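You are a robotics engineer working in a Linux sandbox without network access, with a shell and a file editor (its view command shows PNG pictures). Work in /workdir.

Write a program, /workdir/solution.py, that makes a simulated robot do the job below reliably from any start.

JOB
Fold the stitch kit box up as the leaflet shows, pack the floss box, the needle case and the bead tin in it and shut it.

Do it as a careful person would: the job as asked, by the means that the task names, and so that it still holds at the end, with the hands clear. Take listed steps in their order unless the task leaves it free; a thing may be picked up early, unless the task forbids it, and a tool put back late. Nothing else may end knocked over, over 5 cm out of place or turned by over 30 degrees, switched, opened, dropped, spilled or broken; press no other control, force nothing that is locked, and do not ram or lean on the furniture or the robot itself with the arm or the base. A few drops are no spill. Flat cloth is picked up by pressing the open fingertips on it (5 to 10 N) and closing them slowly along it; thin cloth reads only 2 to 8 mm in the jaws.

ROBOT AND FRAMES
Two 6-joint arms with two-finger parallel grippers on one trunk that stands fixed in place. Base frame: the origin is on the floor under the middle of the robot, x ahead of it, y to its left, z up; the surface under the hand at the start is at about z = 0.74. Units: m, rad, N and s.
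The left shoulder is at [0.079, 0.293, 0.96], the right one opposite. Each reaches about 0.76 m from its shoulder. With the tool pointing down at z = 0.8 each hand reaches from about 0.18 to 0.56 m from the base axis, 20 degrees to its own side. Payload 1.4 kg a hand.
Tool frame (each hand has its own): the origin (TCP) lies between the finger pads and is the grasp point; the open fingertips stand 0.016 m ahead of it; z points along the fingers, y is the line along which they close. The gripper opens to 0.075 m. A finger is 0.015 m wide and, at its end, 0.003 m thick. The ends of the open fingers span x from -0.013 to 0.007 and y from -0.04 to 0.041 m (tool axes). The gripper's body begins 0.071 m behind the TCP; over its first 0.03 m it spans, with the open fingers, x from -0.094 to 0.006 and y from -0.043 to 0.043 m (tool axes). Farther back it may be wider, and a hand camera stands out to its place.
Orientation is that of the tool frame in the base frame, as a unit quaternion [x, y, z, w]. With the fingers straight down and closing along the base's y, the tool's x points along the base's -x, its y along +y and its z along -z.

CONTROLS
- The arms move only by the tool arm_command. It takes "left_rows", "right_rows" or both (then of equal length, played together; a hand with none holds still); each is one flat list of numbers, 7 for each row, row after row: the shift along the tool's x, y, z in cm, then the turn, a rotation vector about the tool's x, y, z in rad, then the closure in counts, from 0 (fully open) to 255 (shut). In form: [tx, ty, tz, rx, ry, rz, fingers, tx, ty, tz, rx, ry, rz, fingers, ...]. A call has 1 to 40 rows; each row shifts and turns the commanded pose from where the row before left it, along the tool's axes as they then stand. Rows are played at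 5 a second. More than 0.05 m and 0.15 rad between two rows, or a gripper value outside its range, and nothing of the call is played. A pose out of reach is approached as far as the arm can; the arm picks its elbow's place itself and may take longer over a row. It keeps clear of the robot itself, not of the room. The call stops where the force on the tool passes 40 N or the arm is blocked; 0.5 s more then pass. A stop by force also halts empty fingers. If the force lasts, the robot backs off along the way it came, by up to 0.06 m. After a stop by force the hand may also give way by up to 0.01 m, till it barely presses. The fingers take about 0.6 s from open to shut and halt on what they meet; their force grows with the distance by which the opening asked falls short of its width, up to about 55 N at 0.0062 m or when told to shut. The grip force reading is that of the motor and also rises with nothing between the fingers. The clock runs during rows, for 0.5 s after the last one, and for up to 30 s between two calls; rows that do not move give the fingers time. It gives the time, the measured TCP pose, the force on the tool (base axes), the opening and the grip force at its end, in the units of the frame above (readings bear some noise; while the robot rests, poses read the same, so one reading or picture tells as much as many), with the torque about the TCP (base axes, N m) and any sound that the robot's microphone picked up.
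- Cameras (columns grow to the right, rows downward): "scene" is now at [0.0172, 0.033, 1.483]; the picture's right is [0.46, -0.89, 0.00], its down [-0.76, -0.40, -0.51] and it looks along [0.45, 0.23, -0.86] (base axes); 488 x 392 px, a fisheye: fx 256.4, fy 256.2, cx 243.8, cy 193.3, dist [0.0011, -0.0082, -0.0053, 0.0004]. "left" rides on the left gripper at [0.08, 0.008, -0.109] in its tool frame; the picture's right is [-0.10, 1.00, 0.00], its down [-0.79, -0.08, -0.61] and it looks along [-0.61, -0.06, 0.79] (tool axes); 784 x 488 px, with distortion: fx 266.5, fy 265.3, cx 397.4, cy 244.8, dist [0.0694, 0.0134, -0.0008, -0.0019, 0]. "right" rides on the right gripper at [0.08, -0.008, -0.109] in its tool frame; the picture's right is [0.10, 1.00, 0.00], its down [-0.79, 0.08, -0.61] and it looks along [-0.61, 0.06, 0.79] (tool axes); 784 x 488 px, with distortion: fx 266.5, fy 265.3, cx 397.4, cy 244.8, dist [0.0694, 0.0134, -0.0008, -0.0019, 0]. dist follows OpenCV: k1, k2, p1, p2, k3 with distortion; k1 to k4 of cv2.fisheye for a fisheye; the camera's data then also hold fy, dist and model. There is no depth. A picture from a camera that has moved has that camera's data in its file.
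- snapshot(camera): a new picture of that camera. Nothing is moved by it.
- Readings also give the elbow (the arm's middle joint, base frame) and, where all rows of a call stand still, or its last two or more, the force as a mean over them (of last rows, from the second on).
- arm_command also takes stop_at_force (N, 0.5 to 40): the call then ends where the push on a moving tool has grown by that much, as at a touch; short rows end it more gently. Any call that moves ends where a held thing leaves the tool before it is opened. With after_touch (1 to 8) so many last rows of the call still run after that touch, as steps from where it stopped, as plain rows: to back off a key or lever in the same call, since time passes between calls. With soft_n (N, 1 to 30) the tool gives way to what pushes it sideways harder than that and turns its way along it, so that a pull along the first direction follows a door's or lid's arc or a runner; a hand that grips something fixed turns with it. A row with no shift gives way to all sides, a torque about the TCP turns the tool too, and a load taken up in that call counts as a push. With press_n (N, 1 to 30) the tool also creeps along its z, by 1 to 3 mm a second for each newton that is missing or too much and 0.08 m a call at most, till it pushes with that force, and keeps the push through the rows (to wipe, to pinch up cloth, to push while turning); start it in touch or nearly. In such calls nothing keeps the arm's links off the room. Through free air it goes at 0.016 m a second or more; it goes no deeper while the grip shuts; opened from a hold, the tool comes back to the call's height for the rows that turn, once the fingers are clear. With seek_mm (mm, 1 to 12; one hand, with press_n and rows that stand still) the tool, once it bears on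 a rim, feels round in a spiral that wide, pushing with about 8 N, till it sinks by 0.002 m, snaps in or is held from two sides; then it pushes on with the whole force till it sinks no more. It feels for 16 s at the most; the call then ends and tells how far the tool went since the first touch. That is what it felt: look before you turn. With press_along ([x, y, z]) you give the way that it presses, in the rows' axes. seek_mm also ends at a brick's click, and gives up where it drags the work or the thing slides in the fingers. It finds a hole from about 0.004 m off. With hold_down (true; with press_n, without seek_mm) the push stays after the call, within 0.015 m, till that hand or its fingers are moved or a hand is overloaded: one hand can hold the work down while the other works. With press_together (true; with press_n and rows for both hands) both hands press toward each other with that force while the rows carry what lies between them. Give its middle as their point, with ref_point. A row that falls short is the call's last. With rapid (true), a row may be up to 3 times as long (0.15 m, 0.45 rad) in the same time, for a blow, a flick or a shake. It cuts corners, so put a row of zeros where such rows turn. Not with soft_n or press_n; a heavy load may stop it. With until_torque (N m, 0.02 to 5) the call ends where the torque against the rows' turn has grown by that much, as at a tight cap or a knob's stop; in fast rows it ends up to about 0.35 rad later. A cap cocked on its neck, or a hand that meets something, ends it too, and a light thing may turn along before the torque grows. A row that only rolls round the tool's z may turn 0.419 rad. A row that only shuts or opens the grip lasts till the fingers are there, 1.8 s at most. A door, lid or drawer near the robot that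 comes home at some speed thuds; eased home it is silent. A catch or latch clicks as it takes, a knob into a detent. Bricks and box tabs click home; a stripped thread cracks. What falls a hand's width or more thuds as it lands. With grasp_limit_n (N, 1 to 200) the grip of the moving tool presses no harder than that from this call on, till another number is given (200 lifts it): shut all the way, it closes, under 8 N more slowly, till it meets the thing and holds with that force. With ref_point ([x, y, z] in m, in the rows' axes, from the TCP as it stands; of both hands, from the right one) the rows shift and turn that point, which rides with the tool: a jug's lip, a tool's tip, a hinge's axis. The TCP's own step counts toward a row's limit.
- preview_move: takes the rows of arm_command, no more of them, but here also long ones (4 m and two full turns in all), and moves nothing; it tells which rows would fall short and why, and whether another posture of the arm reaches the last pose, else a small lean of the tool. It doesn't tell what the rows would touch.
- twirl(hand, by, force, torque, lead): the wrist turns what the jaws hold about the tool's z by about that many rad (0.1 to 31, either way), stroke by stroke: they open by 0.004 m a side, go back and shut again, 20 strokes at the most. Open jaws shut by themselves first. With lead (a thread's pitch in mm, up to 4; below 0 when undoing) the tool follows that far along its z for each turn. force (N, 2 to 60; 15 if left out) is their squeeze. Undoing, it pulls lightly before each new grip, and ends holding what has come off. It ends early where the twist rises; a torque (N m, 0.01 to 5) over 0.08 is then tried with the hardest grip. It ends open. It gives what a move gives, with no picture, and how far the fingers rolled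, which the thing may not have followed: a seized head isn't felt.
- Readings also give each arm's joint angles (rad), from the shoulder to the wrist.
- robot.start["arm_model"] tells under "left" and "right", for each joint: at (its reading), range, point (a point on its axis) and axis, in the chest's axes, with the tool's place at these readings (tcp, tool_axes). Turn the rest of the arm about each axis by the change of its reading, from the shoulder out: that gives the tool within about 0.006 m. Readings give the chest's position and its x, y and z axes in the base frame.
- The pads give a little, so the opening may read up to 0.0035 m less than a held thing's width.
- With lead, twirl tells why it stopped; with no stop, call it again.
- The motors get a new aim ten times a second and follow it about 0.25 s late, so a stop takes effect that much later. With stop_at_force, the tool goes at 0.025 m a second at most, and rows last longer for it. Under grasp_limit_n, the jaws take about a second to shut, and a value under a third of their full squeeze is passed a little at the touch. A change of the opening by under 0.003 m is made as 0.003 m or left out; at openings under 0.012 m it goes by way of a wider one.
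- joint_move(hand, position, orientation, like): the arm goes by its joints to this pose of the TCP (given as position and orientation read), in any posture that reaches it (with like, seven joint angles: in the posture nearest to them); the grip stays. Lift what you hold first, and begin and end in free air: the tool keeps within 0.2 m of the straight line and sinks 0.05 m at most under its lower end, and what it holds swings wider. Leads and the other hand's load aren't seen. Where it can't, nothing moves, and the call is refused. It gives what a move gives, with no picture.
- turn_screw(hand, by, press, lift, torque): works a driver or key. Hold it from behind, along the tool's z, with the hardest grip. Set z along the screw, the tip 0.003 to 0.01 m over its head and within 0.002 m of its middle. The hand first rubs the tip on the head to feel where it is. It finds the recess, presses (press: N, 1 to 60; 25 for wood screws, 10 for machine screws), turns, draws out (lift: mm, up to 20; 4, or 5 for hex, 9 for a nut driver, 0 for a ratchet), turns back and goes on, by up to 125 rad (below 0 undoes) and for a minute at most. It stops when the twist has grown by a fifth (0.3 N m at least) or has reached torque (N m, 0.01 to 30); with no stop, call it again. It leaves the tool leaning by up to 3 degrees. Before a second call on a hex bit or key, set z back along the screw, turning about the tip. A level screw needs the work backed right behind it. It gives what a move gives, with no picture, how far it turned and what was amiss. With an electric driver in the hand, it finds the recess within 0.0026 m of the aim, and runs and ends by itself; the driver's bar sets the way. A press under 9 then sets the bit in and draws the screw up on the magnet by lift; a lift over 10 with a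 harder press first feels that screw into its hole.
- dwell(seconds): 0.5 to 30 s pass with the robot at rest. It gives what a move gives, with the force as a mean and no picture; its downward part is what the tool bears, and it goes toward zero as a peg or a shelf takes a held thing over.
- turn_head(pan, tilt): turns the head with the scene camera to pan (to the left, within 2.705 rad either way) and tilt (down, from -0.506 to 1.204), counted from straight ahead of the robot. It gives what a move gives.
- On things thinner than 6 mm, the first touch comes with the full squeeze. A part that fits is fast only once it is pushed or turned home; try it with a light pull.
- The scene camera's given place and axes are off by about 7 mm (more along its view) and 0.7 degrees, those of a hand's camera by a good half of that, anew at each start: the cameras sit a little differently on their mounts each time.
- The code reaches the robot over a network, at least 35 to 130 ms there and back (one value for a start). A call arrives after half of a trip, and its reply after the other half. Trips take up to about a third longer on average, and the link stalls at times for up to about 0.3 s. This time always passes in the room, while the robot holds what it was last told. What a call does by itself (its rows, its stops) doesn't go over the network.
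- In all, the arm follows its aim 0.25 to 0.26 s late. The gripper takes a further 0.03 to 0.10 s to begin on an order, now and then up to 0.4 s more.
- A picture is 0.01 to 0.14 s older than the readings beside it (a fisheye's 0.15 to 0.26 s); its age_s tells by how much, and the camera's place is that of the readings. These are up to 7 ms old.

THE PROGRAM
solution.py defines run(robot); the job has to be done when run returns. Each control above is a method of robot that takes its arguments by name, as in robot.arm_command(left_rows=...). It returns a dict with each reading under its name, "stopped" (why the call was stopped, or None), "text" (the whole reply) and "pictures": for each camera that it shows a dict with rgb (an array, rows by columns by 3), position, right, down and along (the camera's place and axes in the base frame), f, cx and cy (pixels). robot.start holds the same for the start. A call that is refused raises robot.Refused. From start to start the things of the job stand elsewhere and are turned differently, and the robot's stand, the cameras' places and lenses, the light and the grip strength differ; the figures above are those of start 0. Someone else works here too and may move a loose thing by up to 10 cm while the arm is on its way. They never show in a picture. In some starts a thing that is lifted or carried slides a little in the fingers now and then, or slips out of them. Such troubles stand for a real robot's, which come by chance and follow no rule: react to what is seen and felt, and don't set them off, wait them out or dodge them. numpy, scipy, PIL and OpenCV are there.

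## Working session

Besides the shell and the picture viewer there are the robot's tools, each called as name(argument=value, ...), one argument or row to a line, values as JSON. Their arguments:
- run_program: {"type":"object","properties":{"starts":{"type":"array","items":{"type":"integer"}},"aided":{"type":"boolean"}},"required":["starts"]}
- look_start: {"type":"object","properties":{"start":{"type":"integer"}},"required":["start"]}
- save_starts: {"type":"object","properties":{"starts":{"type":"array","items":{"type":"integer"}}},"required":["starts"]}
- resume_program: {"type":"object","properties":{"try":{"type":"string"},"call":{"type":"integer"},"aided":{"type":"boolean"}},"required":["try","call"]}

Start 0 reads:
time_s: 0.0
left_position: [0.3561, 0.1687, 0.9523]
left_orientation: [0.002, 1.0, -0.002, -0.001]
left_ft_force: [-0.1, -0.2, 0.4]
left_wrist_torque: [0.02, -0.01, 0.04]
left_grip_width: 0.0749
left_gripper_force: 0.1
left_joint angles: [0.367, 0.358, 0.0, 1.51, 1.272, 1.566, 0.363]
left_elbow: [0.1653, 0.2599, 1.2071]
right_position: [0.2598, -0.0803, 1.0148]
right_orientation: [-0.001, 1.0, 0.003, -0.002]
right_ft_force: [1.0, 0.5, 0.4]
right_wrist_torque: [0.01, 0.0, 0.01]
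right_grip_width: 0.0749
right_gripper_force: 0.1
right_joint angles: [0.731, 0.225, 0.0, 1.438, 1.478, 1.566, 0.728]
right_elbow: [0.119, -0.2471, 1.2168]
chest position: [-0.0001, 0.0001, 0.9601]
chest axes: [[1.0, -0.0004, 0.0], [0.0004, 1.0, 0.0], [0.0, 0.0, 1.0]]
head pan, tilt: [0.482, 1.038]
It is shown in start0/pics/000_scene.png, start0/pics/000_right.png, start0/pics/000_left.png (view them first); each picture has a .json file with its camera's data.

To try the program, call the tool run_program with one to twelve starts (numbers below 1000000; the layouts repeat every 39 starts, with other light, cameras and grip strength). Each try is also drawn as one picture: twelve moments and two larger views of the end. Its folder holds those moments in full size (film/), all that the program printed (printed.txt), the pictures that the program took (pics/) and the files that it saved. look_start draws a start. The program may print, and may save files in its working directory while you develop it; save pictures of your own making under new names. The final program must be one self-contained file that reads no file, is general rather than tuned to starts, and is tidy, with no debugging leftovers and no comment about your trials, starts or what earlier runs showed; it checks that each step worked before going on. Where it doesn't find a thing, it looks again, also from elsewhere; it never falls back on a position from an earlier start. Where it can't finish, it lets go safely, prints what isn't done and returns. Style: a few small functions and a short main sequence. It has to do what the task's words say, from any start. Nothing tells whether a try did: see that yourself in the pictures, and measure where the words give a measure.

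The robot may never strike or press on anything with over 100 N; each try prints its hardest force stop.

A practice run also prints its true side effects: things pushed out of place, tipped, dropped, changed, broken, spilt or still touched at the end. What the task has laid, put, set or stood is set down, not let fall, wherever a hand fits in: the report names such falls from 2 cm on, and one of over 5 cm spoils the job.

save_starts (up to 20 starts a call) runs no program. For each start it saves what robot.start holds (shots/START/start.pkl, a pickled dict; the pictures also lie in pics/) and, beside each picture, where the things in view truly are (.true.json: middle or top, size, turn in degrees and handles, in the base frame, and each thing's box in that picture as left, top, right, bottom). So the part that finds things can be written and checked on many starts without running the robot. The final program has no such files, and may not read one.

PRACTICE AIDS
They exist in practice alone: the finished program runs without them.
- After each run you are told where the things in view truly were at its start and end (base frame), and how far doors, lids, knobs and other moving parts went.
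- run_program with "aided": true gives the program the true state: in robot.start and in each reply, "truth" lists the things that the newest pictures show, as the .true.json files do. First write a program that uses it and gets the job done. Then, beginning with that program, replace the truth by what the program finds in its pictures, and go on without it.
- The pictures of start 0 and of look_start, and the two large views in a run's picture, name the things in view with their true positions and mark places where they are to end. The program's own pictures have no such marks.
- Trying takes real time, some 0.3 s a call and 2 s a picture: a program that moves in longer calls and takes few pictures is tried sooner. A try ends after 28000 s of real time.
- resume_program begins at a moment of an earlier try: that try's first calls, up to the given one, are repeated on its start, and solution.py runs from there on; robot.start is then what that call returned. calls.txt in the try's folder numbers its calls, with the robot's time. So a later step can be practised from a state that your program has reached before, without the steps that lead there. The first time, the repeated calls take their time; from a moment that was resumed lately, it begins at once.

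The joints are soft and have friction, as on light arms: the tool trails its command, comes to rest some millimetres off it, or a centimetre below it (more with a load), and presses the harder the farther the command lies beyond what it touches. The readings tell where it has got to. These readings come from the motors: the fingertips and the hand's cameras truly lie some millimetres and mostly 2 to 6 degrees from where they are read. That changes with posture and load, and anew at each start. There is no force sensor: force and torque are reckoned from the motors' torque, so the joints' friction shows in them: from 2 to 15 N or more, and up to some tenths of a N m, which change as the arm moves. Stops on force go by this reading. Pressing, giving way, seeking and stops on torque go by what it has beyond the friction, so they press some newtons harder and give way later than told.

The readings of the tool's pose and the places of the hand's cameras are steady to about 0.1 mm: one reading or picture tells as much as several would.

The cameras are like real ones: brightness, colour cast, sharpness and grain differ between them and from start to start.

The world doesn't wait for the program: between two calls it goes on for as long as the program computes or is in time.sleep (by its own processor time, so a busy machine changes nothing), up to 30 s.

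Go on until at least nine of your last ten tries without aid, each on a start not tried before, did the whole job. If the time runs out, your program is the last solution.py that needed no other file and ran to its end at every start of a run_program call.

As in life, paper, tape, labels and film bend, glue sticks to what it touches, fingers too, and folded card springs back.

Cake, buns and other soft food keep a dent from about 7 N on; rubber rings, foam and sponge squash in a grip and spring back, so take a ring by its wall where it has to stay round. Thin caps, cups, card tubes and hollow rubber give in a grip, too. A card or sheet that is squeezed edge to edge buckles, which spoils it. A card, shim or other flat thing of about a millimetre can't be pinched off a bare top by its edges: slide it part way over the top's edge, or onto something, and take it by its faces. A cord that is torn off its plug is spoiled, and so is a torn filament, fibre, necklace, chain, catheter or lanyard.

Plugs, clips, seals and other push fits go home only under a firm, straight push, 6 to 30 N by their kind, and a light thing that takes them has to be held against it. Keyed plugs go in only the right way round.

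```bash
cd /workdir; ls -laR . | head -50; nproc; free -g; python3 -c "import cv2, scipy, numpy; print(cv2.__version__, scipy.__version__, numpy.__version__)"; for f in start0/pics/*.json; do echo $f; cat $f; echo; done
```

```text
.:
total 16
drwxr-xr-x  4 agent agent 4096 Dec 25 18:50 .
drwxr-xr-x 22 root  root  4096 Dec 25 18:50 ..
drwxr-xr-x  2 agent agent 4096 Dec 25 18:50 pics
drwxr-xr-x  3 agent agent 4096 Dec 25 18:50 start0

./pics:
total 8
drwxr-xr-x 2 agent agent 4096 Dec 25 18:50 .
drwxr-xr-x 4 agent agent 4096 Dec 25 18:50 ..

./start0:
total 12
drwxr-xr-x 3 agent agent 4096 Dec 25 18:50 .
drwxr-xr-x 4 agent agent 4096 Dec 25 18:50 ..
drwxr-xr-x 2 agent agent 4096 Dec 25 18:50 pics

./start0/pics:
total 1204
drwxr-xr-x 2 agent agent   4096 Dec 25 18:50 .
drwxr-xr-x 3 agent agent   4096 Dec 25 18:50 ..
-rw-r--r-- 1 agent agent    279 Jan  1  1970 000_left.json
-rw-r--r-- 1 agent agent 475266 Jan  1  1970 000_left.png
-rw-r--r-- 1 agent agent    275 Jan  1  1970 000_right.json
-rw-r--r-- 1 agent agent 473225 Jan  1  1970 000_right.png
-rw-r--r-- 1 agent agent    272 Jan  1  1970 000_scene.json
-rw-r--r-- 1 agent agent 256063 Jan  1  1970 000_scene.png
2
               total        used        free      shared  buff/cache   available
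Mem:               3           0           3           0           0           3
Swap:              0           0           0
4.12.0 1.16.1 2.3.5
start0/pics/000_left.json
{"position": [0.2763, 0.1766, 1.0618], "right": [0.1002, 0.9949, -0.0032], "down": [0.7881, -0.0774, 0.6106], "along": [0.6073, -0.0637, -0.7919], "f": 266.5, "cx": 397.4, "cy": 244.8, "fy": 265.3, "dist": [0.0694, 0.0134, -0.0008, -0.0019, 0], "model": "radial", "age_s": 0.043}
start0/pics/000_right.json
{"position": [0.1809, -0.0907, 1.1248], "right": [-0.0998, 0.995, 0.0072], "down": [0.7892, 0.0748, 0.6096], "along": [0.606, 0.0665, -0.7927], "f": 266.5, "cx": 397.4, "cy": 244.8, "fy": 265.3, "dist": [0.0694, 0.0134, -0.0008, -0.0019, 0], "model": "radial", "age_s": 0.02}
start0/pics/000_scene.json
{"position": [0.0172, 0.033, 1.483], "right": [0.4626, -0.8866, 0.0], "down": [-0.7641, -0.3987, -0.5071], "along": [0.4496, 0.2346, -0.8619], "f": 256.4, "cx": 243.8, "cy": 193.3, "fy": 256.2, "dist": [0.0011, -0.0082, -0.0053, 0.0004], "model": "fisheye", "age_s": 0.18}
```

View /workdir/start0/pics/000_scene.png

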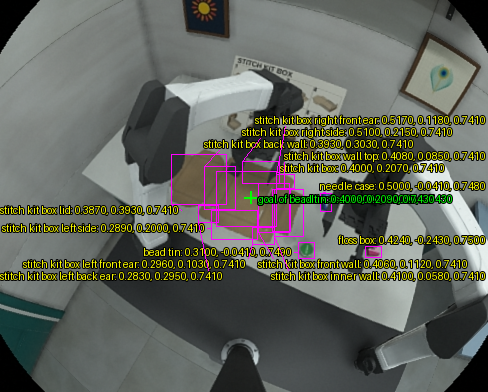

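View /workdir/start0/pics/000_left.png

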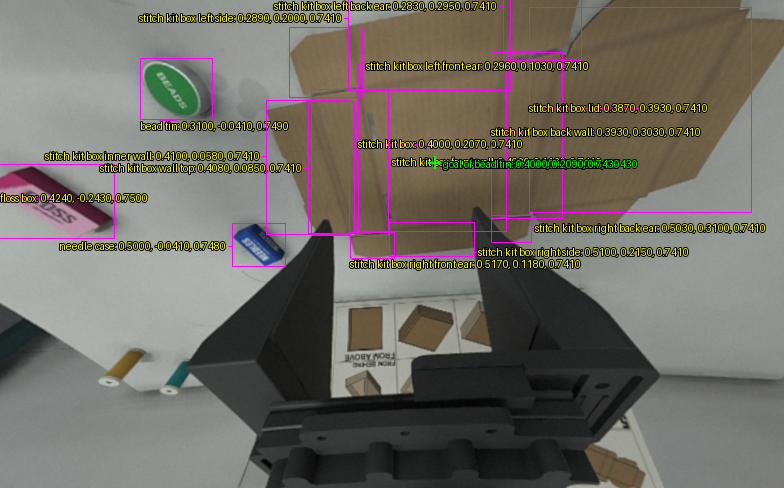

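View /workdir/start0/pics/000_right.png

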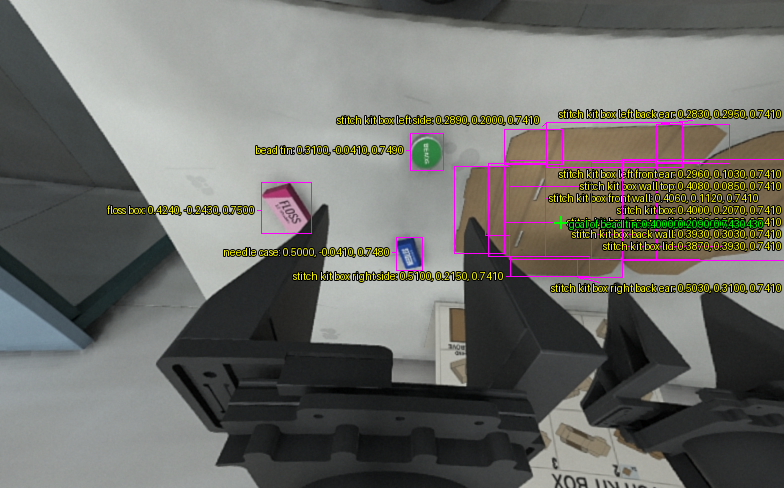

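save_starts(
  starts=[0,1,2,3,4,5,6,7,8,9,10,11,12,13,14,15,16,17,18,19],
)

```text
shots/0: start.pkl, pics/000_scene.true.json, pics/000_right.true.json, pics/000_left.true.json
shots/1: start.pkl, pics/000_scene.true.json, pics/000_right.true.json, pics/000_left.true.json
shots/2: start.pkl, pics/000_scene.true.json, pics/000_right.true.json, pics/000_left.true.json
shots/3: start.pkl, pics/000_scene.true.json, pics/000_right.true.json, pics/000_left.true.json
shots/4: start.pkl, pics/000_scene.true.json, pics/000_right.true.json, pics/000_left.true.json
shots/5: start.pkl, pics/000_scene.true.json, pics/000_right.true.json, pics/000_left.true.json
shots/6: start.pkl, pics/000_scene.true.json, pics/000_right.true.json, pics/000_left.true.json
shots/7: start.pkl, pics/000_scene.true.json, pics/000_right.true.json, pics/000_left.true.json
shots/8: start.pkl, pics/000_scene.true.json, pics/000_right.true.json, pics/000_left.true.json
shots/9: start.pkl, pics/000_scene.true.json, pics/000_right.true.json, pics/000_left.true.json
shots/10: start.pkl, pics/000_scene.true.json, pics/000_right.true.json, pics/000_left.true.json
shots/11: start.pkl, pics/000_scene.true.json, pics/000_right.true.json, pics/000_left.true.json
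shots/12: start.pkl, pics/000_scene.true.json, pics/000_right.true.json, pics/000_left.true.json
shots/13: start.pkl, pics/000_scene.true.json, pics/000_right.true.json, pics/000_left.true.json
shots/14: start.pkl, pics/000_scene.true.json, pics/000_right.true.json, pics/000_left.true.json
shots/15: start.pkl, pics/000_scene.true.json, pics/000_right.true.json, pics/000_left.true.json
shots/16: start.pkl, pics/000_scene.true.json, pics/000_right.true.json, pics/000_left.true.json
shots/17: start.pkl, pics/000_scene.true.json, pics/000_right.true.json, pics/000_left.true.json
shots/18: start.pkl, pics/000_scene.true.json, pics/000_right.true.json, pics/000_left.true.json
shots/19: start.pkl, pics/000_scene.true.json, pics/000_right.true.json, pics/000_left.true.json
```

```bash
cd /workdir; ls shots/0 shots/0/pics; cat shots/0/pics/000_scene.true.json; echo; python3 -c "
import pickle
d=pickle.load(open('shots/0/start.pkl','rb'))
for k,v in d.items():
    if k=='pictures':
        for c,p in v.items(): print(c,{a:(b if a!='rgb' else b.shape) for a,b in p.items()})
    else: print(k,':',v)
"
```

```text
shots/0:
pics
start.pkl

shots/0/pics:
000_left.json
000_left.png
000_left.true.json
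000_right.json
000_right.png
000_right.true.json
000_scene.json
000_scene.png
000_scene.true.json
{"time_s": 0.0, "things": [{"name": "stitch kit box", "centre": [0.4, 0.207, 0.741], "size": [0.173, 0.143, 0.003], "yaw": 4.0, "tilt": 0, "foot_top_z": [0.74, 0.743], "box": [216, 171, 276, 226]}, {"name": "floss box", "centre": [0.424, -0.243, 0.75], "size": [0.075, 0.042, 0.02], "yaw": 23.0, "tilt": 0, "foot_top_z": [0.74, 0.76], "box": [365, 246, 381, 257]}, {"name": "stitch kit box inside", "top": [0.4, 0.209, 0.743], "size": [0.146, 0.106], "yaw": 4.0}, {"name": "needle case", "centre": [0.5, -0.041, 0.748], "size": [0.06, 0.032, 0.017], "yaw": -158.0, "tilt": 0, "foot_top_z": [0.74, 0.757], "box": [320, 193, 331, 211]}, {"name": "bead tin", "centre": [0.31, -0.041, 0.749], "size": [0.044, 0.044, 0.018], "yaw": 11.0, "tilt": 0, "foot_top_z": [0.74, 0.758], "box": [298, 242, 314, 258]}, {"name": "stitch kit box left side", "centre": [0.289, 0.2, 0.741], "moves": "turns", "axis": [-0.07, 1.0, 0.0], "pivot": [0.313, 0.201, 0.741], "now": 0.0, "shut_open": [90.0, 0.0], "box": [211, 210, 257, 239]}, {"name": "stitch kit box front wall", "centre": [0.406, 0.112, 0.741], "moves": "turns", "axis": [-1.0, -0.07, 0.0], "pivot": [0.405, 0.136, 0.741], "now": -0.0, "shut_open": [90.0, 0.0], "box": [258, 183, 289, 232]}, {"name": "stitch kit box left front ear", "centre": [0.296, 0.103, 0.741], "handles": [[0.307, 0.081, 0.741]], "moves": "turns", "axis": [-1.0, -0.07, 0.0], "pivot": [0.293, 0.132, 0.741], "now": -0.0, "shut_open": [90.0, 0.0], "box": [252, 227, 274, 244]}, {"name": "stitch kit box wall top", "centre": [0.408, 0.085, 0.741], "moves": "turns", "axis": [-1.0, -0.07, 0.0], "pivot": [0.408, 0.088, 0.741], "now": -0.0, "shut_open": [90.0, 0.0], "box": [272, 189, 290, 231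]}, {"name": "stitch kit box inner wall", "centre": [0.41, 0.058, 0.741], "handles": [[0.411, 0.042, 0.741]], "moves": "turns", "axis": [-1.0, -0.07, 0.0], "pivot": [0.408, 0.081, 0.741], "now": 0.0, "shut_open": [90.0, 0.0], "box": [274, 189, 303, 236]}, {"name": "stitch kit box back wall", "centre": [0.393, 0.303, 0.741], "moves": "turns", "axis": [1.0, 0.07, 0.0], "pivot": [0.395, 0.279, 0.741], "now": -0.0, "shut_open": [90.0, 0.0], "box": [204, 166, 235, 209]}, {"name": "stitch kit box left back ear", "centre": [0.283, 0.295, 0.741], "handles": [[0.291, 0.316, 0.741]], "moves": "turns", "axis": [1.0, 0.07, 0.0], "pivot": [0.284, 0.268, 0.741], "now": 0.0, "shut_open": [90.0, 0.0], "box": [198, 205, 218, 222]}, {"name": "stitch kit box right side", "centre": [0.51, 0.215, 0.741], "moves": "turns", "axis": [0.07, -1.0, 0.0], "pivot": [0.486, 0.213, 0.741], "now": 0.0, "shut_open": [90.0, 0.0], "box": [242, 161, 279, 183]}, {"name": "stitch kit box right front ear", "centre": [0.517, 0.118, 0.741], "handles": [[0.514, 0.095, 0.741]], "moves": "turns", "axis": [-1.0, -0.07, 0.0], "pivot": [0.515, 0.147, 0.741], "now": -0.0, "shut_open": [90.0, 0.0], "box": [276, 174, 294, 188]}, {"name": "stitch kit box right back ear", "centre": [0.503, 0.31, 0.741], "handles": [[0.498, 0.33, 0.741]], "moves": "turns", "axis": [1.0, 0.07, 0.0], "pivot": [0.506, 0.283, 0.741], "now": 0.0, "shut_open": [90.0, 0.0]}, {"name": "stitch kit box lid", "centre": [0.387, 0.393, 0.741], "moves": "turns", "axis": [1.0, 0.07, 0.0], "pivot": [0.392, 0.327, 0.741], "now": 0.0, "shut_open": [90.0, 0.0], "box": [171, 154, 226, 204]}]}
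stopped : None
text : time_s: 0.0
left_position: [0.3561, 0.1687, 0.9523]
left_orientation: [0.002, 1.0, -0.002, -0.001]
left_ft_force: [-0.1, -0.2, 0.4]
left_wrist_torque: [0.02, -0.01, 0.04]
left_grip_width: 0.0749
left_gripper_force: 0.1
left_joint angles: [0.367, 0.358, 0.0, 1.51, 1.272, 1.566, 0.363]
left_elbow: [0.1653, 0.2599, 1.2071]
right_position: [0.2598, -0.0803, 1.0148]
right_orientation: [-0.001, 1.0, 0.003, -0.002]
right_ft_force: [1.0, 0.5, 0.4]
right_wrist_torque: [0.01, 0.0, 0.01]
right_grip_width: 0.0749
right_gripper_force: 0.1
right_joint angles: [0.731, 0.225, 0.0, 1.438, 1.478, 1.566, 0.728]
right_elbow: [0.119, -0.2471, 1.2168]
chest position: [-0.0001, 0.0001, 0.9601]
chest axes: [[1.0, -0.0004, 0.0], [0.0004, 1.0, 0.0], [0.0, 0.0, 1.0]]
head pan, tilt: [0.482, 1.038]
time_s : 0.0
left_position : [0.3561, 0.1687, 0.9523]
left_orientation : [0.002, 1.0, -0.002, -0.001]
left_ft_force : [-0.1, -0.2, 0.4]
left_wrist_torque : [0.02, -0.01, 0.04]
left_grip_width : 0.0749
left_gripper_force : 0.1
left_joint angles : [0.367, 0.358, 0.0, 1.51, 1.272, 1.566, 0.363]
left_elbow : [0.1653, 0.2599, 1.2071]
right_position : [0.2598, -0.0803, 1.0148]
right_orientation : [-0.001, 1.0, 0.003, -0.002]
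right_ft_force : [1.0, 0.5, 0.4]
right_wrist_torque : [0.01, 0.0, 0.01]
right_grip_width : 0.0749
right_gripper_force : 0.1
right_joint angles : [0.731, 0.225, 0.0, 1.438, 1.478, 1.566, 0.728]
right_elbow : [0.119, -0.2471, 1.2168]
chest position : [-0.0001, 0.0001, 0.9601]
chest axes : [[1.0, -0.0004, 0.0], [0.0004, 1.0, 0.0], [0.0, 0.0, 1.0]]
head pan, tilt : [0.482, 1.038]
scene {'position': array([0.0172, 0.033 , 1.483 ]), 'right': array([ 0.4626, -0.8866,  0.    ]), 'down': array([-0.7641, -0.3987, -0.5071]), 'along': array([ 0.4496,  0.2346, -0.8619]), 'f': 256.4, 'cx': 243.8, 'cy': 193.3, 'fy': 256.2, 'dist': array([ 0.0011, -0.0082, -0.0053,  0.0004]), 'model': 'fisheye', 'age_s': 0.18, 'rgb': (392, 488, 3)}
right {'position': array([ 0.1809, -0.0907,  1.1248]), 'right': array([-0.0998,  0.995 ,  0.0072]), 'down': array([0.7892, 0.0748, 0.6096]), 'along': array([ 0.606 ,  0.0665, -0.7927]), 'f': 266.5, 'cx': 397.4, 'cy': 244.8, 'fy': 265.3, 'dist': array([ 0.0694,  0.0134, -0.0008, -0.0019,  0.    ]), 'model': 'radial', 'age_s': 0.02, 'rgb': (488, 784, 3)}
left {'position': array([0.2763, 0.1766, 1.0618]), 'right': array([ 0.1002,  0.9949, -0.0032]), 'down': array([ 0.7881, -0.0774,  0.6106]), 'along': array([ 0.6073, -0.0637, -0.7919]), 'f': 266.5, 'cx': 397.4, 'cy': 244.8, 'fy': 265.3, 'dist': array([ 0.0694,  0.0134, -0.0008, -0.0019,  0.    ]), 'model': 'radial', 'age_s': 0.043, 'rgb': (488, 784, 3)}
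arm_model : {'left': {'at': [0.36582, 0.35867, 0.0, 1.51041, 1.27269, 1.56556, 0.36355], 'range': [[-2.58309, 3.01942], [-1.53589, 2.05949], [0.0, 0.0], [0.03491, 3.05433], [-1.53589, 1.53589], [0.03491, 3.10669], [-2.05949, 2.05949]], 'point': [[0.06, 0.3, -0.0409], [0.0787, 0.2928, 0.0], [0.0787, 0.2928, 0.0], [0.1652, 0.2597, 0.2472], [0.4003, 0.1696, 0.2326], [0.4372, 0.1555, 0.1586], [0.4003, 0.1694, 0.1233]], 'axis': [[0.0, 0.0, -1.0], [0.3578, 0.9338, 0.0], [0.0, 0.0, 0.0], [0.3578, 0.9338, 0.0], [0.3578, 0.9338, 0.0], [0.9338, -0.3578, -0.0001], [0.002, 0.0049, 1.0]], 'slides': [False, False, False, False, False, False, False], 'tcp': [0.356, 0.1689, -0.0077], 'tool_axes': [[-1.0, 0.0024, 0.002], [0.0024, 1.0, -0.0049], [-0.002, -0.0049, -1.0]]}, 'right': {'at': [0.73059, 0.22445, 0.0, 1.43745, 1.47899, 1.56469, 0.72815], 'range': [[-2.58309, 3.01942], [-1.53589, 2.05949], [0.0, 0.0], [0.03491, 3.05433], [-1.53589, 1.53589], [0.03491, 3.10669], [-2.05949, 2.05949]], 'point': [[0.06, -0.3, -0.0409], [0.0749, -0.2866, 0.0], [0.0749, -0.2866, 0.0], [0.1187, -0.2474, 0.2574], [0.3044, -0.081, 0.2948], [0.3339, -0.0546, 0.2208], [0.3044, -0.0808, 0.1855]], 'axis': [[0.0, 0.0, 1.0], [-0.6673, 0.7448, 0.0], [0.0, 0.0, 0.0], [-0.6673, 0.7448, 0.0], [-0.6673, 0.7448, 0.0], [-0.7448, -0.6673, -0.0006], [-0.0036, 0.0049, -1.0]], 'slides': [False, False, False, False, False, False, False], 'tcp': [0.2599, -0.0802, 0.0547], 'tool_axes': [[-1.0, -0.0024, 0.0035], [-0.0024, 1.0, 0.0049], [-0.0036, 0.0049, -1.0]]}}
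```

```bash
cd /workdir; mkdir -p my; python3 -c "
import cv2,numpy as np
ims=[cv2.imread(f'shots/{i}/pics/000_scene.png') for i in range(12)]
rows=[np.hstack(ims[i*4:i*4+4]) for i in range(3)]
cv2.imwrite('my/scenes.png',np.vstack(rows))
"
```

```text
(no output)
```

View /workdir/my/scenes.png

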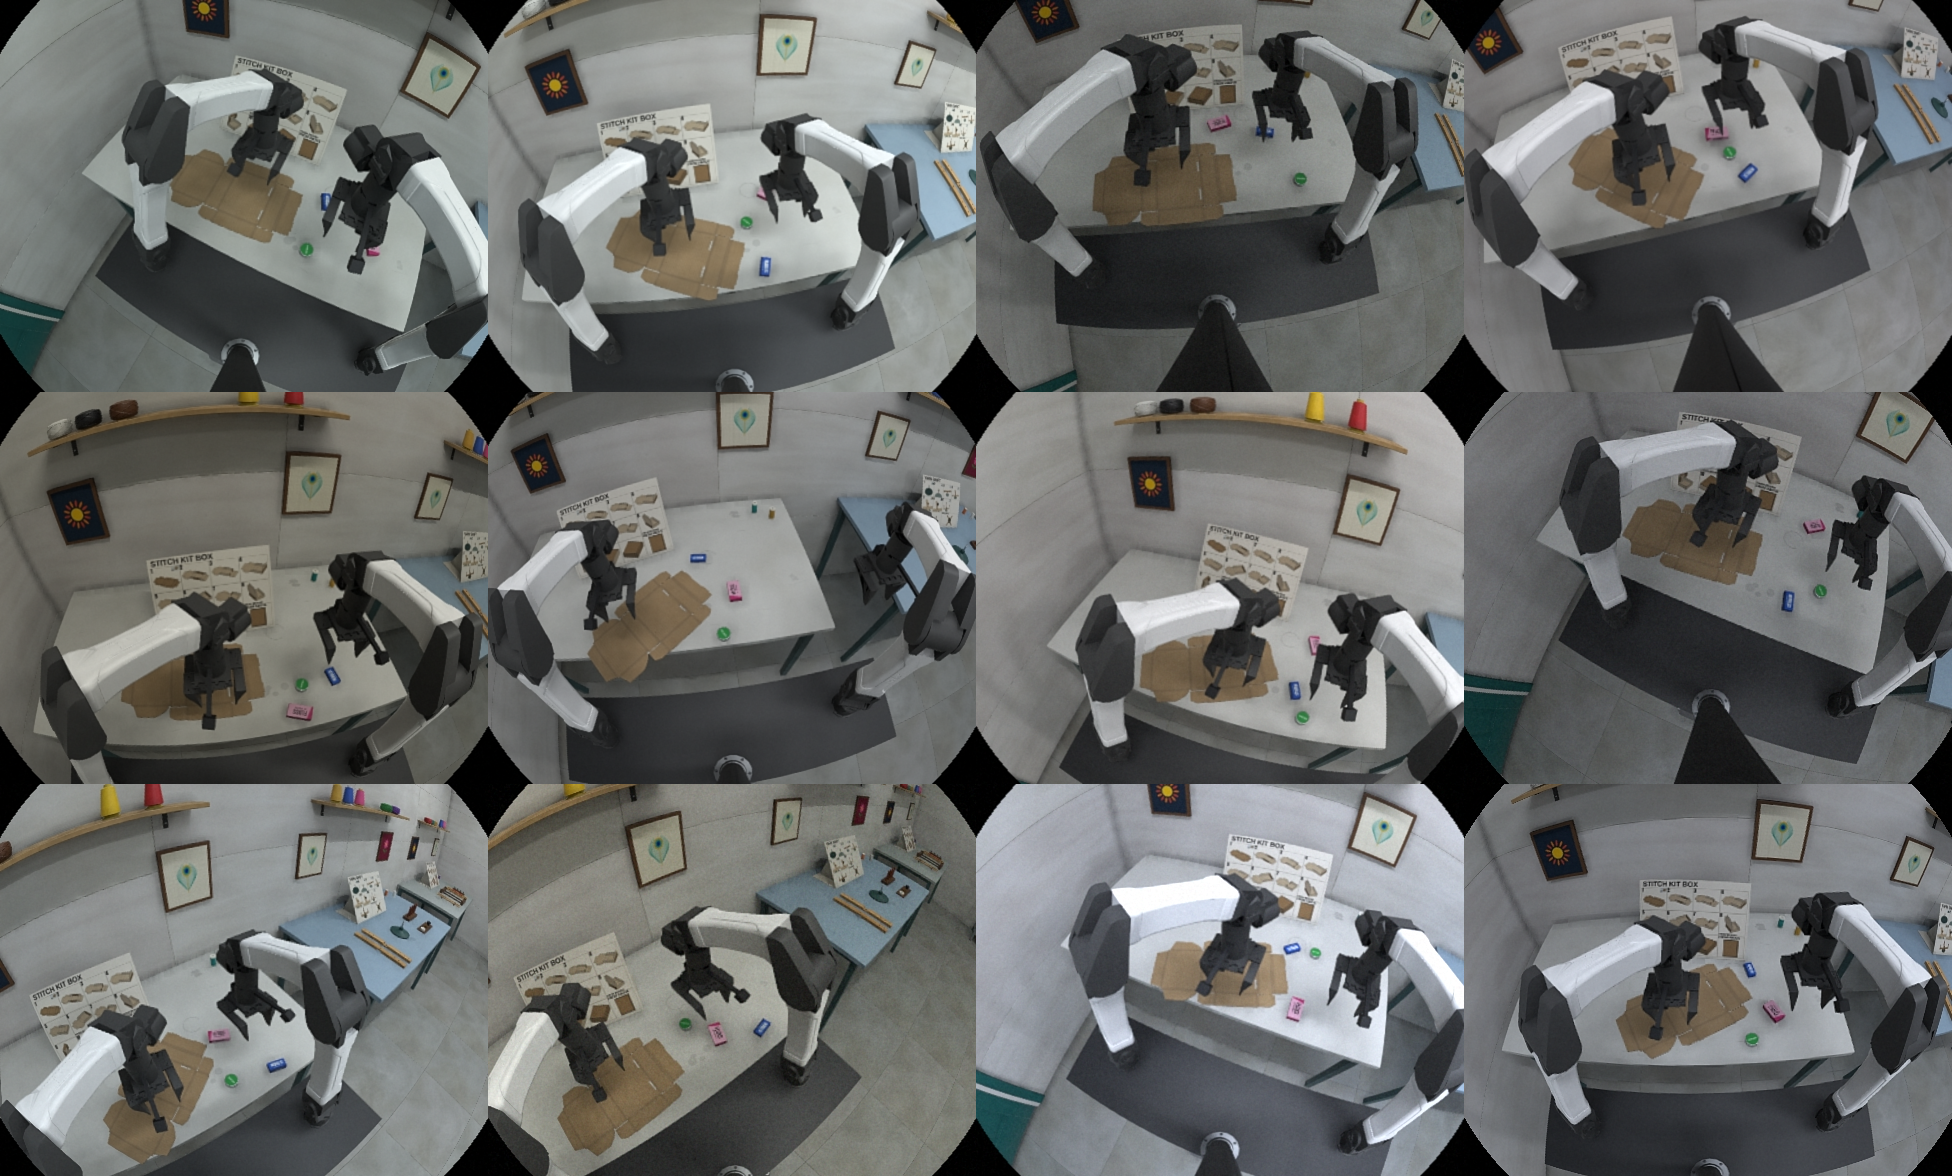

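save_starts(
  starts=[20,21,22,23,24,25,26,27,28,29,30,31,32,33,34,35,36,37,38],
)

```text
shots/20: start.pkl, pics/000_scene.true.json, pics/000_right.true.json, pics/000_left.true.json
shots/21: start.pkl, pics/000_scene.true.json, pics/000_right.true.json, pics/000_left.true.json
shots/22: start.pkl, pics/000_scene.true.json, pics/000_right.true.json, pics/000_left.true.json
shots/23: start.pkl, pics/000_scene.true.json, pics/000_right.true.json, pics/000_left.true.json
shots/24: start.pkl, pics/000_scene.true.json, pics/000_right.true.json, pics/000_left.true.json
shots/25: start.pkl, pics/000_scene.true.json, pics/000_right.true.json, pics/000_left.true.json
shots/26: start.pkl, pics/000_scene.true.json, pics/000_right.true.json, pics/000_left.true.json
shots/27: start.pkl, pics/000_scene.true.json, pics/000_right.true.json, pics/000_left.true.json
shots/28: start.pkl, pics/000_scene.true.json, pics/000_right.true.json, pics/000_left.true.json
shots/29: start.pkl, pics/000_scene.true.json, pics/000_right.true.json, pics/000_left.true.json
shots/30: start.pkl, pics/000_scene.true.json, pics/000_right.true.json, pics/000_left.true.json
shots/31: start.pkl, pics/000_scene.true.json, pics/000_right.true.json, pics/000_left.true.json
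shots/32: start.pkl, pics/000_scene.true.json, pics/000_right.true.json, pics/000_left.true.json
shots/33: start.pkl, pics/000_scene.true.json, pics/000_right.true.json, pics/000_left.true.json
shots/34: start.pkl, pics/000_scene.true.json, pics/000_right.true.json, pics/000_left.true.json
shots/35: start.pkl, pics/000_scene.true.json, pics/000_right.true.json, pics/000_left.true.json
shots/36: start.pkl, pics/000_scene.true.json, pics/000_right.true.json, pics/000_left.true.json
shots/37: start.pkl, pics/000_scene.true.json, pics/000_right.true.json, pics/000_left.true.json
shots/38: start.pkl, pics/000_scene.true.json, pics/000_right.true.json, pics/000_left.true.json
```

```bash
cd /workdir; cat > my/tab.py <<'E'
import json,pickle,glob,numpy as np
names=set()
for i in range(39):
    T={}
    for c in ['scene','left','right']:
        for t in json.load(open(f'shots/{i}/pics/000_{c}.true.json'))['things']:
            T[t['name']]=t; names.add(t['name'])
    d=pickle.load(open(f'shots/{i}/start.pkl','rb'))
    b=T['stitch kit box']
    s=f"{i:2d} box {b['centre']} {b['size']} yaw {b['yaw']:6.1f} "
    for n in ['floss box','needle case','bead tin']:
        if n in T: s+=f"| {T[n]['centre'][:2]} {T[n]['size']} {T[n]['yaw']:.0f}"
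    print(s)
print(names)
for i in range(39):
    d=pickle.load(open(f'shots/{i}/start.pkl','rb'))
    print(i,d['left_position'],d['left_orientation'],d['right_position'],d['right_orientation'],d['head pan, tilt'],d['chest position'])
E
python3 my/tab.py
```

```text
 0 box [0.4, 0.207, 0.741] [0.173, 0.143, 0.003] yaw    4.0 | [0.424, -0.243] [0.075, 0.042, 0.02] 23| [0.5, -0.041] [0.06, 0.032, 0.017] -158| [0.31, -0.041] [0.044, 0.044, 0.018] 11
 1 box [0.372, 0.085, 0.741] [0.173, 0.143, 0.003] yaw  -22.0 | [0.577, -0.222] [0.075, 0.042, 0.02] 142| [0.286, -0.151] [0.06, 0.032, 0.017] 163| [0.451, -0.123] [0.044, 0.044, 0.018] -140
 2 box [0.344, 0.082, 0.741] [0.173, 0.143, 0.003] yaw    1.0 | [0.55, -0.066] [0.075, 0.042, 0.02] 106| [0.501, -0.22] [0.06, 0.032, 0.017] -105| [0.312, -0.303] [0.044, 0.044, 0.018] 79
 3 box [0.391, 0.101, 0.741] [0.173, 0.143, 0.003] yaw  -38.0 | [0.485, -0.161] [0.075, 0.042, 0.02] -98| [0.32, -0.216] [0.06, 0.032, 0.017] 121| [0.4, -0.18] [0.044, 0.044, 0.018] -167
 4 box [0.436, 0.048, 0.741] [0.173, 0.143, 0.003] yaw   -1.0 | [0.277, -0.214] [0.075, 0.042, 0.02] 67| [0.373, -0.355] [0.06, 0.032, 0.017] 9| [0.365, -0.244] [0.044, 0.044, 0.018] 149
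 5 box [0.474, 0.173, 0.741] [0.173, 0.143, 0.003] yaw   39.0 | [0.518, -0.09] [0.075, 0.042, 0.02] 1| [0.69, 0.023] [0.06, 0.032, 0.017] 82| [0.361, -0.033] [0.044, 0.044, 0.018] -153
 6 box [0.471, 0.145, 0.741] [0.173, 0.143, 0.003] yaw   24.0 | [0.636, -0.158] [0.075, 0.042, 0.02] -164| [0.434, -0.105] [0.06, 0.032, 0.017] -163| [0.342, -0.144] [0.044, 0.044, 0.018] 74
 7 box [0.418, 0.21, 0.741] [0.173, 0.143, 0.003] yaw    6.0 | [0.633, -0.119] [0.075, 0.042, 0.02] 128| [0.318, -0.102] [0.06, 0.032, 0.017] -169| [0.391, -0.194] [0.044, 0.044, 0.018] 40
 8 box [0.447, -0.024, 0.741] [0.173, 0.143, 0.003] yaw   36.0 | [0.49, -0.265] [0.075, 0.042, 0.02] -114| [0.28, -0.359] [0.06, 0.032, 0.017] -106| [0.319, -0.206] [0.044, 0.044, 0.018] 9
 9 box [0.367, 0.091, 0.741] [0.173, 0.143, 0.003] yaw    5.0 | [0.341, -0.247] [0.075, 0.042, 0.02] 162| [0.264, -0.377] [0.06, 0.032, 0.017] 103| [0.438, -0.185] [0.044, 0.044, 0.018] 46
10 box [0.488, 0.161, 0.741] [0.173, 0.143, 0.003] yaw   20.0 | [0.42, -0.067] [0.075, 0.042, 0.02] -179| [0.658, 0.004] [0.06, 0.032, 0.017] 132| [0.672, -0.085] [0.044, 0.044, 0.018] -88
11 box [0.509, 0.022, 0.741] [0.173, 0.143, 0.003] yaw   27.0 | [0.452, -0.234] [0.075, 0.042, 0.02] 28| [0.637, -0.171] [0.06, 0.032, 0.017] -168| [0.351, -0.145] [0.044, 0.044, 0.018] 104
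12 box [0.363, 0.211, 0.741] [0.173, 0.143, 0.003] yaw   22.0 | [0.503, -0.019] [0.075, 0.042, 0.02] 100| [0.366, -0.115] [0.06, 0.032, 0.017] 39| [0.637, -0.164] [0.044, 0.044, 0.018] 24
13 box [0.438, 0.245, 0.741] [0.173, 0.143, 0.003] yaw  -20.0 | [0.462, -0.07] [0.075, 0.042, 0.02] -98| [0.372, -0.024] [0.06, 0.032, 0.017] 26| [0.249, -0.107] [0.044, 0.044, 0.018] -54
14 box [0.393, 0.156, 0.741] [0.173, 0.143, 0.003] yaw   26.0 | [0.517, -0.236] [0.075, 0.042, 0.02] 166| [0.353, -0.098] [0.06, 0.032, 0.017] -24| [0.496, -0.156] [0.044, 0.044, 0.018] 91
15 box [0.428, 0.012, 0.741] [0.173, 0.143, 0.003] yaw  -12.0 | [0.314, -0.22] [0.075, 0.042, 0.02] -83| [0.446, -0.365] [0.06, 0.032, 0.017] 91| [0.522, -0.304] [0.044, 0.044, 0.018] 23
16 box [0.462, 0.213, 0.741] [0.173, 0.143, 0.003] yaw  -24.0 | [0.57, -0.056] [0.075, 0.042, 0.02] -163| [0.449, -0.035] [0.06, 0.032, 0.017] 128| [0.32, -0.009] [0.044, 0.044, 0.018] -123
17 box [0.44, 0.143, 0.741] [0.173, 0.143, 0.003] yaw    8.0 | [0.488, -0.224] [0.075, 0.042, 0.02] 50| [0.46, -0.094] [0.06, 0.032, 0.017] -128| [0.613, -0.078] [0.044, 0.044, 0.018] -134
18 box [0.448, 0.201, 0.741] [0.173, 0.143, 0.003] yaw   16.0 | [0.516, -0.163] [0.075, 0.042, 0.02] 72| [0.463, -0.03] [0.06, 0.032, 0.017] -15| [0.354, -0.032] [0.044, 0.044, 0.018] -77
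19 box [0.433, 0.048, 0.741] [0.173, 0.143, 0.003] yaw   -1.0 | [0.342, -0.232] [0.075, 0.042, 0.02] 161| [0.529, -0.203] [0.06, 0.032, 0.017] -123| [0.316, -0.334] [0.044, 0.044, 0.018] -19
20 box [0.45, 0.145, 0.741] [0.173, 0.143, 0.003] yaw  -14.0 | [0.421, -0.183] [0.075, 0.042, 0.02] 32| [0.438, -0.327] [0.06, 0.032, 0.017] 66| [0.568, -0.167] [0.044, 0.044, 0.018] 1
21 box [0.363, 0.151, 0.741] [0.173, 0.143, 0.003] yaw  161.0 | [0.555, -0.205] [0.075, 0.042, 0.02] 1| [0.439, -0.165] [0.06, 0.032, 0.017] 149| [0.285, -0.236] [0.044, 0.044, 0.018] -87
22 box [0.513, 0.205, 0.741] [0.173, 0.143, 0.003] yaw   26.0 | [0.565, -0.049] [0.075, 0.042, 0.02] 156| [0.343, -0.073] [0.06, 0.032, 0.017] 90| [0.371, -0.221] [0.044, 0.044, 0.018] -1
23 box [0.386, -0.004, 0.741] [0.173, 0.143, 0.003] yaw  -24.0 | [0.481, -0.32] [0.075, 0.042, 0.02] 116| [0.355, -0.272] [0.06, 0.032, 0.017] 93| [0.571, -0.189] [0.044, 0.044, 0.018] 32
24 box [0.443, 0.183, 0.741] [0.173, 0.143, 0.003] yaw   43.0 | [0.625, -0.12] [0.075, 0.042, 0.02] -82| [0.496, -0.091] [0.06, 0.032, 0.017] -136| [0.435, -0.248] [0.044, 0.044, 0.018] 125
25 box [0.412, 0.194, 0.741] [0.173, 0.143, 0.003] yaw -150.0 | [0.589, -0.162] [0.075, 0.042, 0.02] 17| [0.301, -0.124] [0.06, 0.032, 0.017] -76| [0.313, -0.021] [0.044, 0.044, 0.018] 101
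26 box [0.39, 0.034, 0.741] [0.173, 0.143, 0.003] yaw   -1.0 | [0.516, -0.209] [0.075, 0.042, 0.02] 16| [0.39, -0.197] [0.06, 0.032, 0.017] -151| [0.41, -0.298] [0.044, 0.044, 0.018] -162
27 box [0.454, 0.148, 0.741] [0.173, 0.143, 0.003] yaw    4.0 | [0.59, -0.075] [0.075, 0.042, 0.02] 110| [0.372, -0.095] [0.06, 0.032, 0.017] -96| [0.465, -0.136] [0.044, 0.044, 0.018] 172
28 box [0.363, 0.304, 0.741] [0.173, 0.143, 0.003] yaw -178.0 | [0.354, -0.146] [0.075, 0.042, 0.02] -149| [0.633, -0.051] [0.06, 0.032, 0.017] 33| [0.376, -0.031] [0.044, 0.044, 0.018] -89
29 box [0.35, 0.064, 0.741] [0.173, 0.143, 0.003] yaw -142.0 | [0.269, -0.297] [0.075, 0.042, 0.02] 59| [0.456, -0.246] [0.06, 0.032, 0.017] 178| [0.281, -0.165] [0.044, 0.044, 0.018] 53
30 box [0.438, 0.141, 0.741] [0.173, 0.143, 0.003] yaw   -8.0 | [0.599, -0.104] [0.075, 0.042, 0.02] -28| [0.396, -0.176] [0.06, 0.032, 0.017] 168| [0.595, -0.22] [0.044, 0.044, 0.018] -100
31 box [0.48, 0.06, 0.741] [0.173, 0.143, 0.003] yaw   19.0 | [0.587, -0.35] [0.075, 0.042, 0.02] -31| [0.515, -0.2] [0.06, 0.032, 0.017] 74| [0.402, -0.189] [0.044, 0.044, 0.018] -134
32 box [0.417, 0.144, 0.741] [0.173, 0.143, 0.003] yaw  -38.0 | [0.501, -0.234] [0.075, 0.042, 0.02] 13| [0.401, -0.206] [0.06, 0.032, 0.017] 55| [0.39, -0.119] [0.044, 0.044, 0.018] -131
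33 box [0.405, 0.108, 0.741] [0.173, 0.143, 0.003] yaw  -25.0 | [0.542, -0.07] [0.075, 0.042, 0.02] 65| [0.444, -0.215] [0.06, 0.032, 0.017] -78| [0.282, -0.113] [0.044, 0.044, 0.018] 76
34 box [0.414, 0.286, 0.741] [0.173, 0.143, 0.003] yaw   -1.0 | [0.624, -0.072] [0.075, 0.042, 0.02] 100| [0.372, -0.207] [0.06, 0.032, 0.017] -139| [0.49, 0.059] [0.044, 0.044, 0.018] -122
35 box [0.425, 0.194, 0.741] [0.173, 0.143, 0.003] yaw  -22.0 | [0.523, -0.047] [0.075, 0.042, 0.02] 102| [0.632, -0.023] [0.06, 0.032, 0.017] 21| [0.443, -0.039] [0.044, 0.044, 0.018] -179
36 box [0.515, 0.222, 0.741] [0.173, 0.143, 0.003] yaw  -10.0 | [0.47, -0.132] [0.075, 0.042, 0.02] 14| [0.436, -0.021] [0.06, 0.032, 0.017] 35| [0.32, -0.03] [0.044, 0.044, 0.018] -20
37 box [0.498, 0.076, 0.741] [0.173, 0.143, 0.003] yaw   15.0 | [0.533, -0.292] [0.075, 0.042, 0.02] 137| [0.345, -0.235] [0.06, 0.032, 0.017] 118| [0.377, -0.118] [0.044, 0.044, 0.018] 108
38 box [0.498, 0.037, 0.741] [0.173, 0.143, 0.003] yaw    7.0 | [0.507, -0.214] [0.075, 0.042, 0.02] -26| [0.295, -0.19] [0.06, 0.032, 0.017] -166| [0.403, -0.211] [0.044, 0.044, 0.018] -12
{'stitch kit box right side', 'stitch kit box', 'stitch kit box right front ear', 'stitch kit box back wall', 'stitch kit box left side', 'stitch kit box right lid wing', 'stitch kit box left lid wing', 'stitch kit box right back ear', 'stitch kit box lid flap', 'stitch kit box left back ear', 'bead tin', 'stitch kit box front wall', 'stitch kit box inside', 'stitch kit box left front ear', 'needle case', 'stitch kit box lid', 'floss box', 'stitch kit box wall top', 'stitch kit box inner wall'}
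0 [0.3561, 0.1687, 0.9523] [0.002, 1.0, -0.002, -0.001] [0.2598, -0.0803, 1.0148] [-0.001, 1.0, 0.003, -0.002] [0.482, 1.038] [-0.0001, 0.0001, 0.9601]
1 [0.3197, 0.0919, 0.9529] [0.003, 1.0, -0.004, -0.001] [0.3388, -0.2037, 0.9524] [0.0, 1.0, 0.004, 0.003] [-0.152, 0.93] [0.0001, 0.0001, 0.9601]
2 [0.2613, 0.0773, 1.0126] [0.003, 1.0, -0.003, 0.0] [0.3467, -0.1894, 0.9513] [0.0, 1.0, 0.003, 0.003] [-0.112, 1.201] [0.0001, 0.0001, 0.9599]
3 [0.2671, 0.0562, 0.9528] [0.002, 1.0, -0.004, 0.0] [0.358, -0.1664, 0.9525] [0.0, 1.0, 0.003, 0.0] [-0.25, 1.201] [0.0, 0.0, 0.9599]
4 [0.2735, 0.0106, 0.9517] [0.002, 1.0, 0.0, 0.002] [0.3201, -0.2967, 0.9814] [-0.001, 1.0, 0.002, 0.002] [-0.143, 0.75] [-0.0, -0.0002, 0.9599]
5 [0.3502, 0.2313, 0.9514] [0.002, 1.0, -0.003, -0.001] [0.2821, -0.4324, 0.9857] [0.001, 1.0, -0.008, 0.001] [-0.14, 0.958] [-0.0, -0.0001, 0.9599]
6 [0.3203, 0.0988, 0.9527] [0.002, 1.0, 0.001, 0.003] [0.3019, -0.1426, 0.9937] [-0.002, 1.0, 0.0, 0.002] [0.319, 0.745] [0.0001, -0.0001, 0.9599]
7 [0.3061, 0.1346, 0.9732] [0.003, 1.0, 0.002, 0.002] [0.3554, -0.1723, 0.9525] [0.001, 1.0, 0.004, 0.001] [0.407, 1.201] [-0.0001, -0.0, 0.9602]
8 [0.2733, 0.0012, 0.9532] [0.003, 1.0, 0.0, 0.003] [0.3268, -0.304, 0.9526] [-0.004, 1.0, 0.003, 0.004] [-0.607, 0.754] [0.0, -0.0, 0.9602]
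9 [0.3234, 0.0872, 0.9522] [0.001, 1.0, 0.003, 0.002] [0.3171, -0.2353, 0.9526] [0.001, 1.0, 0.002, 0.002] [-0.688, 0.878] [-0.0001, 0.0, 0.9599]
10 [0.307, 0.1322, 0.9523] [0.002, 1.0, 0.001, 0.002] [0.359, -0.1605, 0.9524] [-0.001, 1.0, 0.002, -0.002] [0.403, 1.033] [-0.0, -0.0002, 0.9602]
11 [0.3238, 0.0829, 0.9529] [0.003, 1.0, 0.0, 0.002] [0.3187, -0.2358, 1.0111] [0.0, 1.0, 0.0, 0.005] [-0.017, 0.911] [0.0001, -0.0002, 0.9599]
12 [0.3301, 0.2177, 0.9766] [0.0, 1.0, -0.004, 0.004] [0.3526, -0.4859, 0.9513] [0.001, 1.0, -0.007, 0.002] [-0.309, 1.201] [0.0001, -0.0001, 0.9599]
13 [0.3168, 0.2345, 0.9507] [0.001, 1.0, -0.003, 0.0] [0.3197, -0.0854, 0.9514] [-0.003, 1.0, -0.002, -0.006] [0.017, 1.201] [-0.0, 0.0001, 0.96]
14 [0.314, 0.1094, 0.9838] [0.003, 1.0, -0.002, -0.002] [0.325, -0.5252, 0.9509] [0.002, 1.0, -0.008, 0.0] [-0.375, 1.138] [0.0, -0.0001, 0.9598]
15 [0.2696, 0.0443, 0.9935] [0.002, 1.0, -0.008, 0.003] [0.243, -0.5965, 0.9525] [0.002, 1.0, -0.006, -0.001] [-0.225, 1.038] [0.0001, -0.0001, 0.9601]
16 [0.3565, 0.2537, 0.9516] [0.0, 1.0, 0.0, -0.001] [0.2818, -0.4304, 0.9898] [0.001, 1.0, -0.005, -0.001] [0.529, 1.201] [-0.0001, 0.0001, 0.96]
17 [0.3471, 0.1869, 0.9516] [0.0, 1.0, -0.003, 0.0] [0.2643, -0.4609, 0.9794] [0.001, 1.0, -0.007, -0.001] [0.377, 1.201] [0.0, 0.0002, 0.9598]
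18 [0.3732, 0.2084, 0.9524] [0.001, 1.0, 0.001, 0.0] [0.2623, -0.0773, 0.988] [-0.002, 1.0, 0.0, 0.003] [-0.065, 0.752] [-0.0, 0.0001, 0.9599]
19 [0.2702, 0.0371, 0.9527] [0.003, 1.0, 0.003, 0.001] [0.3372, -0.2891, 0.9523] [0.0, 1.0, 0.003, 0.0] [-0.126, 0.654] [-0.0002, -0.0001, 0.96]
20 [0.3181, 0.0986, 0.953] [0.002, 1.0, -0.003, 0.001] [0.3026, -0.1375, 1.0117] [-0.002, 1.0, -0.005, -0.004] [-0.26, 1.201] [0.0, -0.0002, 0.96]
21 [0.2686, 0.0459, 0.9886] [0.003, 1.0, -0.004, -0.001] [0.3327, -0.2123, 0.9524] [0.001, 1.0, 0.003, 0.001] [-0.559, 1.178] [0.0, -0.0001, 0.96]
22 [0.2817, 0.1797, 1.002] [0.0, 1.0, -0.002, 0.0] [0.259, -0.0816, 1.0172] [-0.002, 1.0, 0.004, -0.003] [-0.047, 1.108] [0.0001, -0.0001, 0.96]
23 [0.2705, 0.0449, 0.9518] [0.002, 1.0, -0.001, 0.003] [0.3146, -0.2386, 0.9788] [-0.001, 1.0, 0.003, 0.002] [-0.236, 1.098] [-0.0001, 0.0001, 0.96]
24 [0.3073, 0.1301, 0.9796] [0.001, 1.0, -0.003, 0.001] [0.2685, -0.457, 0.9967] [0.002, 1.0, -0.005, 0.001] [-0.281, 1.026] [-0.0001, -0.0001, 0.96]
25 [0.25, 0.1118, 1.0189] [0.002, 1.0, 0.0, 0.002] [0.3068, -0.1324, 1.0118] [-0.001, 1.0, -0.003, 0.002] [0.614, 0.972] [0.0001, 0.0, 0.96]
26 [0.2735, 0.018, 0.9522] [0.002, 1.0, -0.003, 0.003] [0.2896, -0.2674, 0.9512] [0.0, 1.0, 0.004, 0.002] [0.155, 1.201] [0.0, 0.0, 0.9599]
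27 [0.3441, 0.193, 0.9516] [0.0, 1.0, -0.003, 0.001] [0.3383, -0.5101, 0.9508] [0.002, 1.0, -0.007, 0.001] [-0.454, 1.201] [-0.0001, -0.0001, 0.96]
28 [0.3131, 0.2391, 0.9526] [0.001, 1.0, -0.003, 0.0] [0.2986, -0.4034, 0.9512] [0.002, 1.0, -0.006, 0.001] [0.269, 1.201] [0.0, -0.0002, 0.9601]
29 [0.2715, 0.0296, 0.9531] [0.003, 1.0, 0.0, 0.003] [0.3083, -0.242, 0.9524] [0.0, 1.0, 0.001, -0.007] [-0.182, 1.164] [0.0001, 0.0001, 0.9599]
30 [0.3036, 0.1383, 0.9919] [0.001, 1.0, -0.003, 0.0] [0.2586, -0.4685, 0.9892] [0.003, 1.0, -0.007, 0.001] [-0.023, 1.005] [-0.0, -0.0001, 0.9602]
31 [0.2677, 0.0549, 0.9516] [0.002, 1.0, 0.0, 0.002] [0.3285, -0.222, 0.9514] [0.001, 1.0, 0.0, 0.005] [0.19, 1.201] [-0.0, 0.0, 0.9601]
32 [0.3161, 0.1066, 0.9524] [0.001, 1.0, 0.005, -0.002] [0.2827, -0.1765, 1.0215] [-0.001, 1.0, 0.002, -0.001] [0.339, 1.096] [-0.0001, 0.0001, 0.9601]
33 [0.3044, 0.135, 0.9934] [0.003, 1.0, -0.002, -0.001] [0.311, -0.1183, 0.9722] [-0.003, 1.0, 0.002, -0.002] [-0.051, 1.201] [-0.0, -0.0, 0.9601]
34 [0.3722, 0.3188, 0.9519] [0.004, 1.0, -0.002, 0.0] [0.2709, -0.0289, 0.9526] [-0.002, 1.0, 0.003, -0.001] [0.061, 0.707] [0.0, -0.0, 0.9598]
35 [0.3361, 0.2091, 0.9519] [0.0, 1.0, 0.002, 0.002] [0.3164, -0.1022, 0.9776] [-0.002, 1.0, 0.003, -0.002] [0.367, 0.939] [0.0, -0.0001, 0.9599]
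36 [0.3498, 0.1831, 0.9522] [0.001, 1.0, -0.001, 0.001] [0.3241, -0.0807, 0.9523] [-0.002, 1.0, -0.001, 0.002] [-0.424, 1.018] [-0.0, 0.0001, 0.96]
37 [0.3155, 0.1114, 0.9518] [0.001, 1.0, -0.001, 0.003] [0.3505, -0.2522, 0.951] [0.0, 1.0, -0.003, 0.002] [-0.066, 1.089] [0.0001, 0.0, 0.9602]
38 [0.2682, 0.0491, 0.9519] [0.002, 1.0, -0.004, -0.001] [0.3204, -0.2303, 1.0159] [0.001, 1.0, 0.002, 0.001] [-0.379, 0.785] [-0.0001, -0.0001, 0.9599]
```

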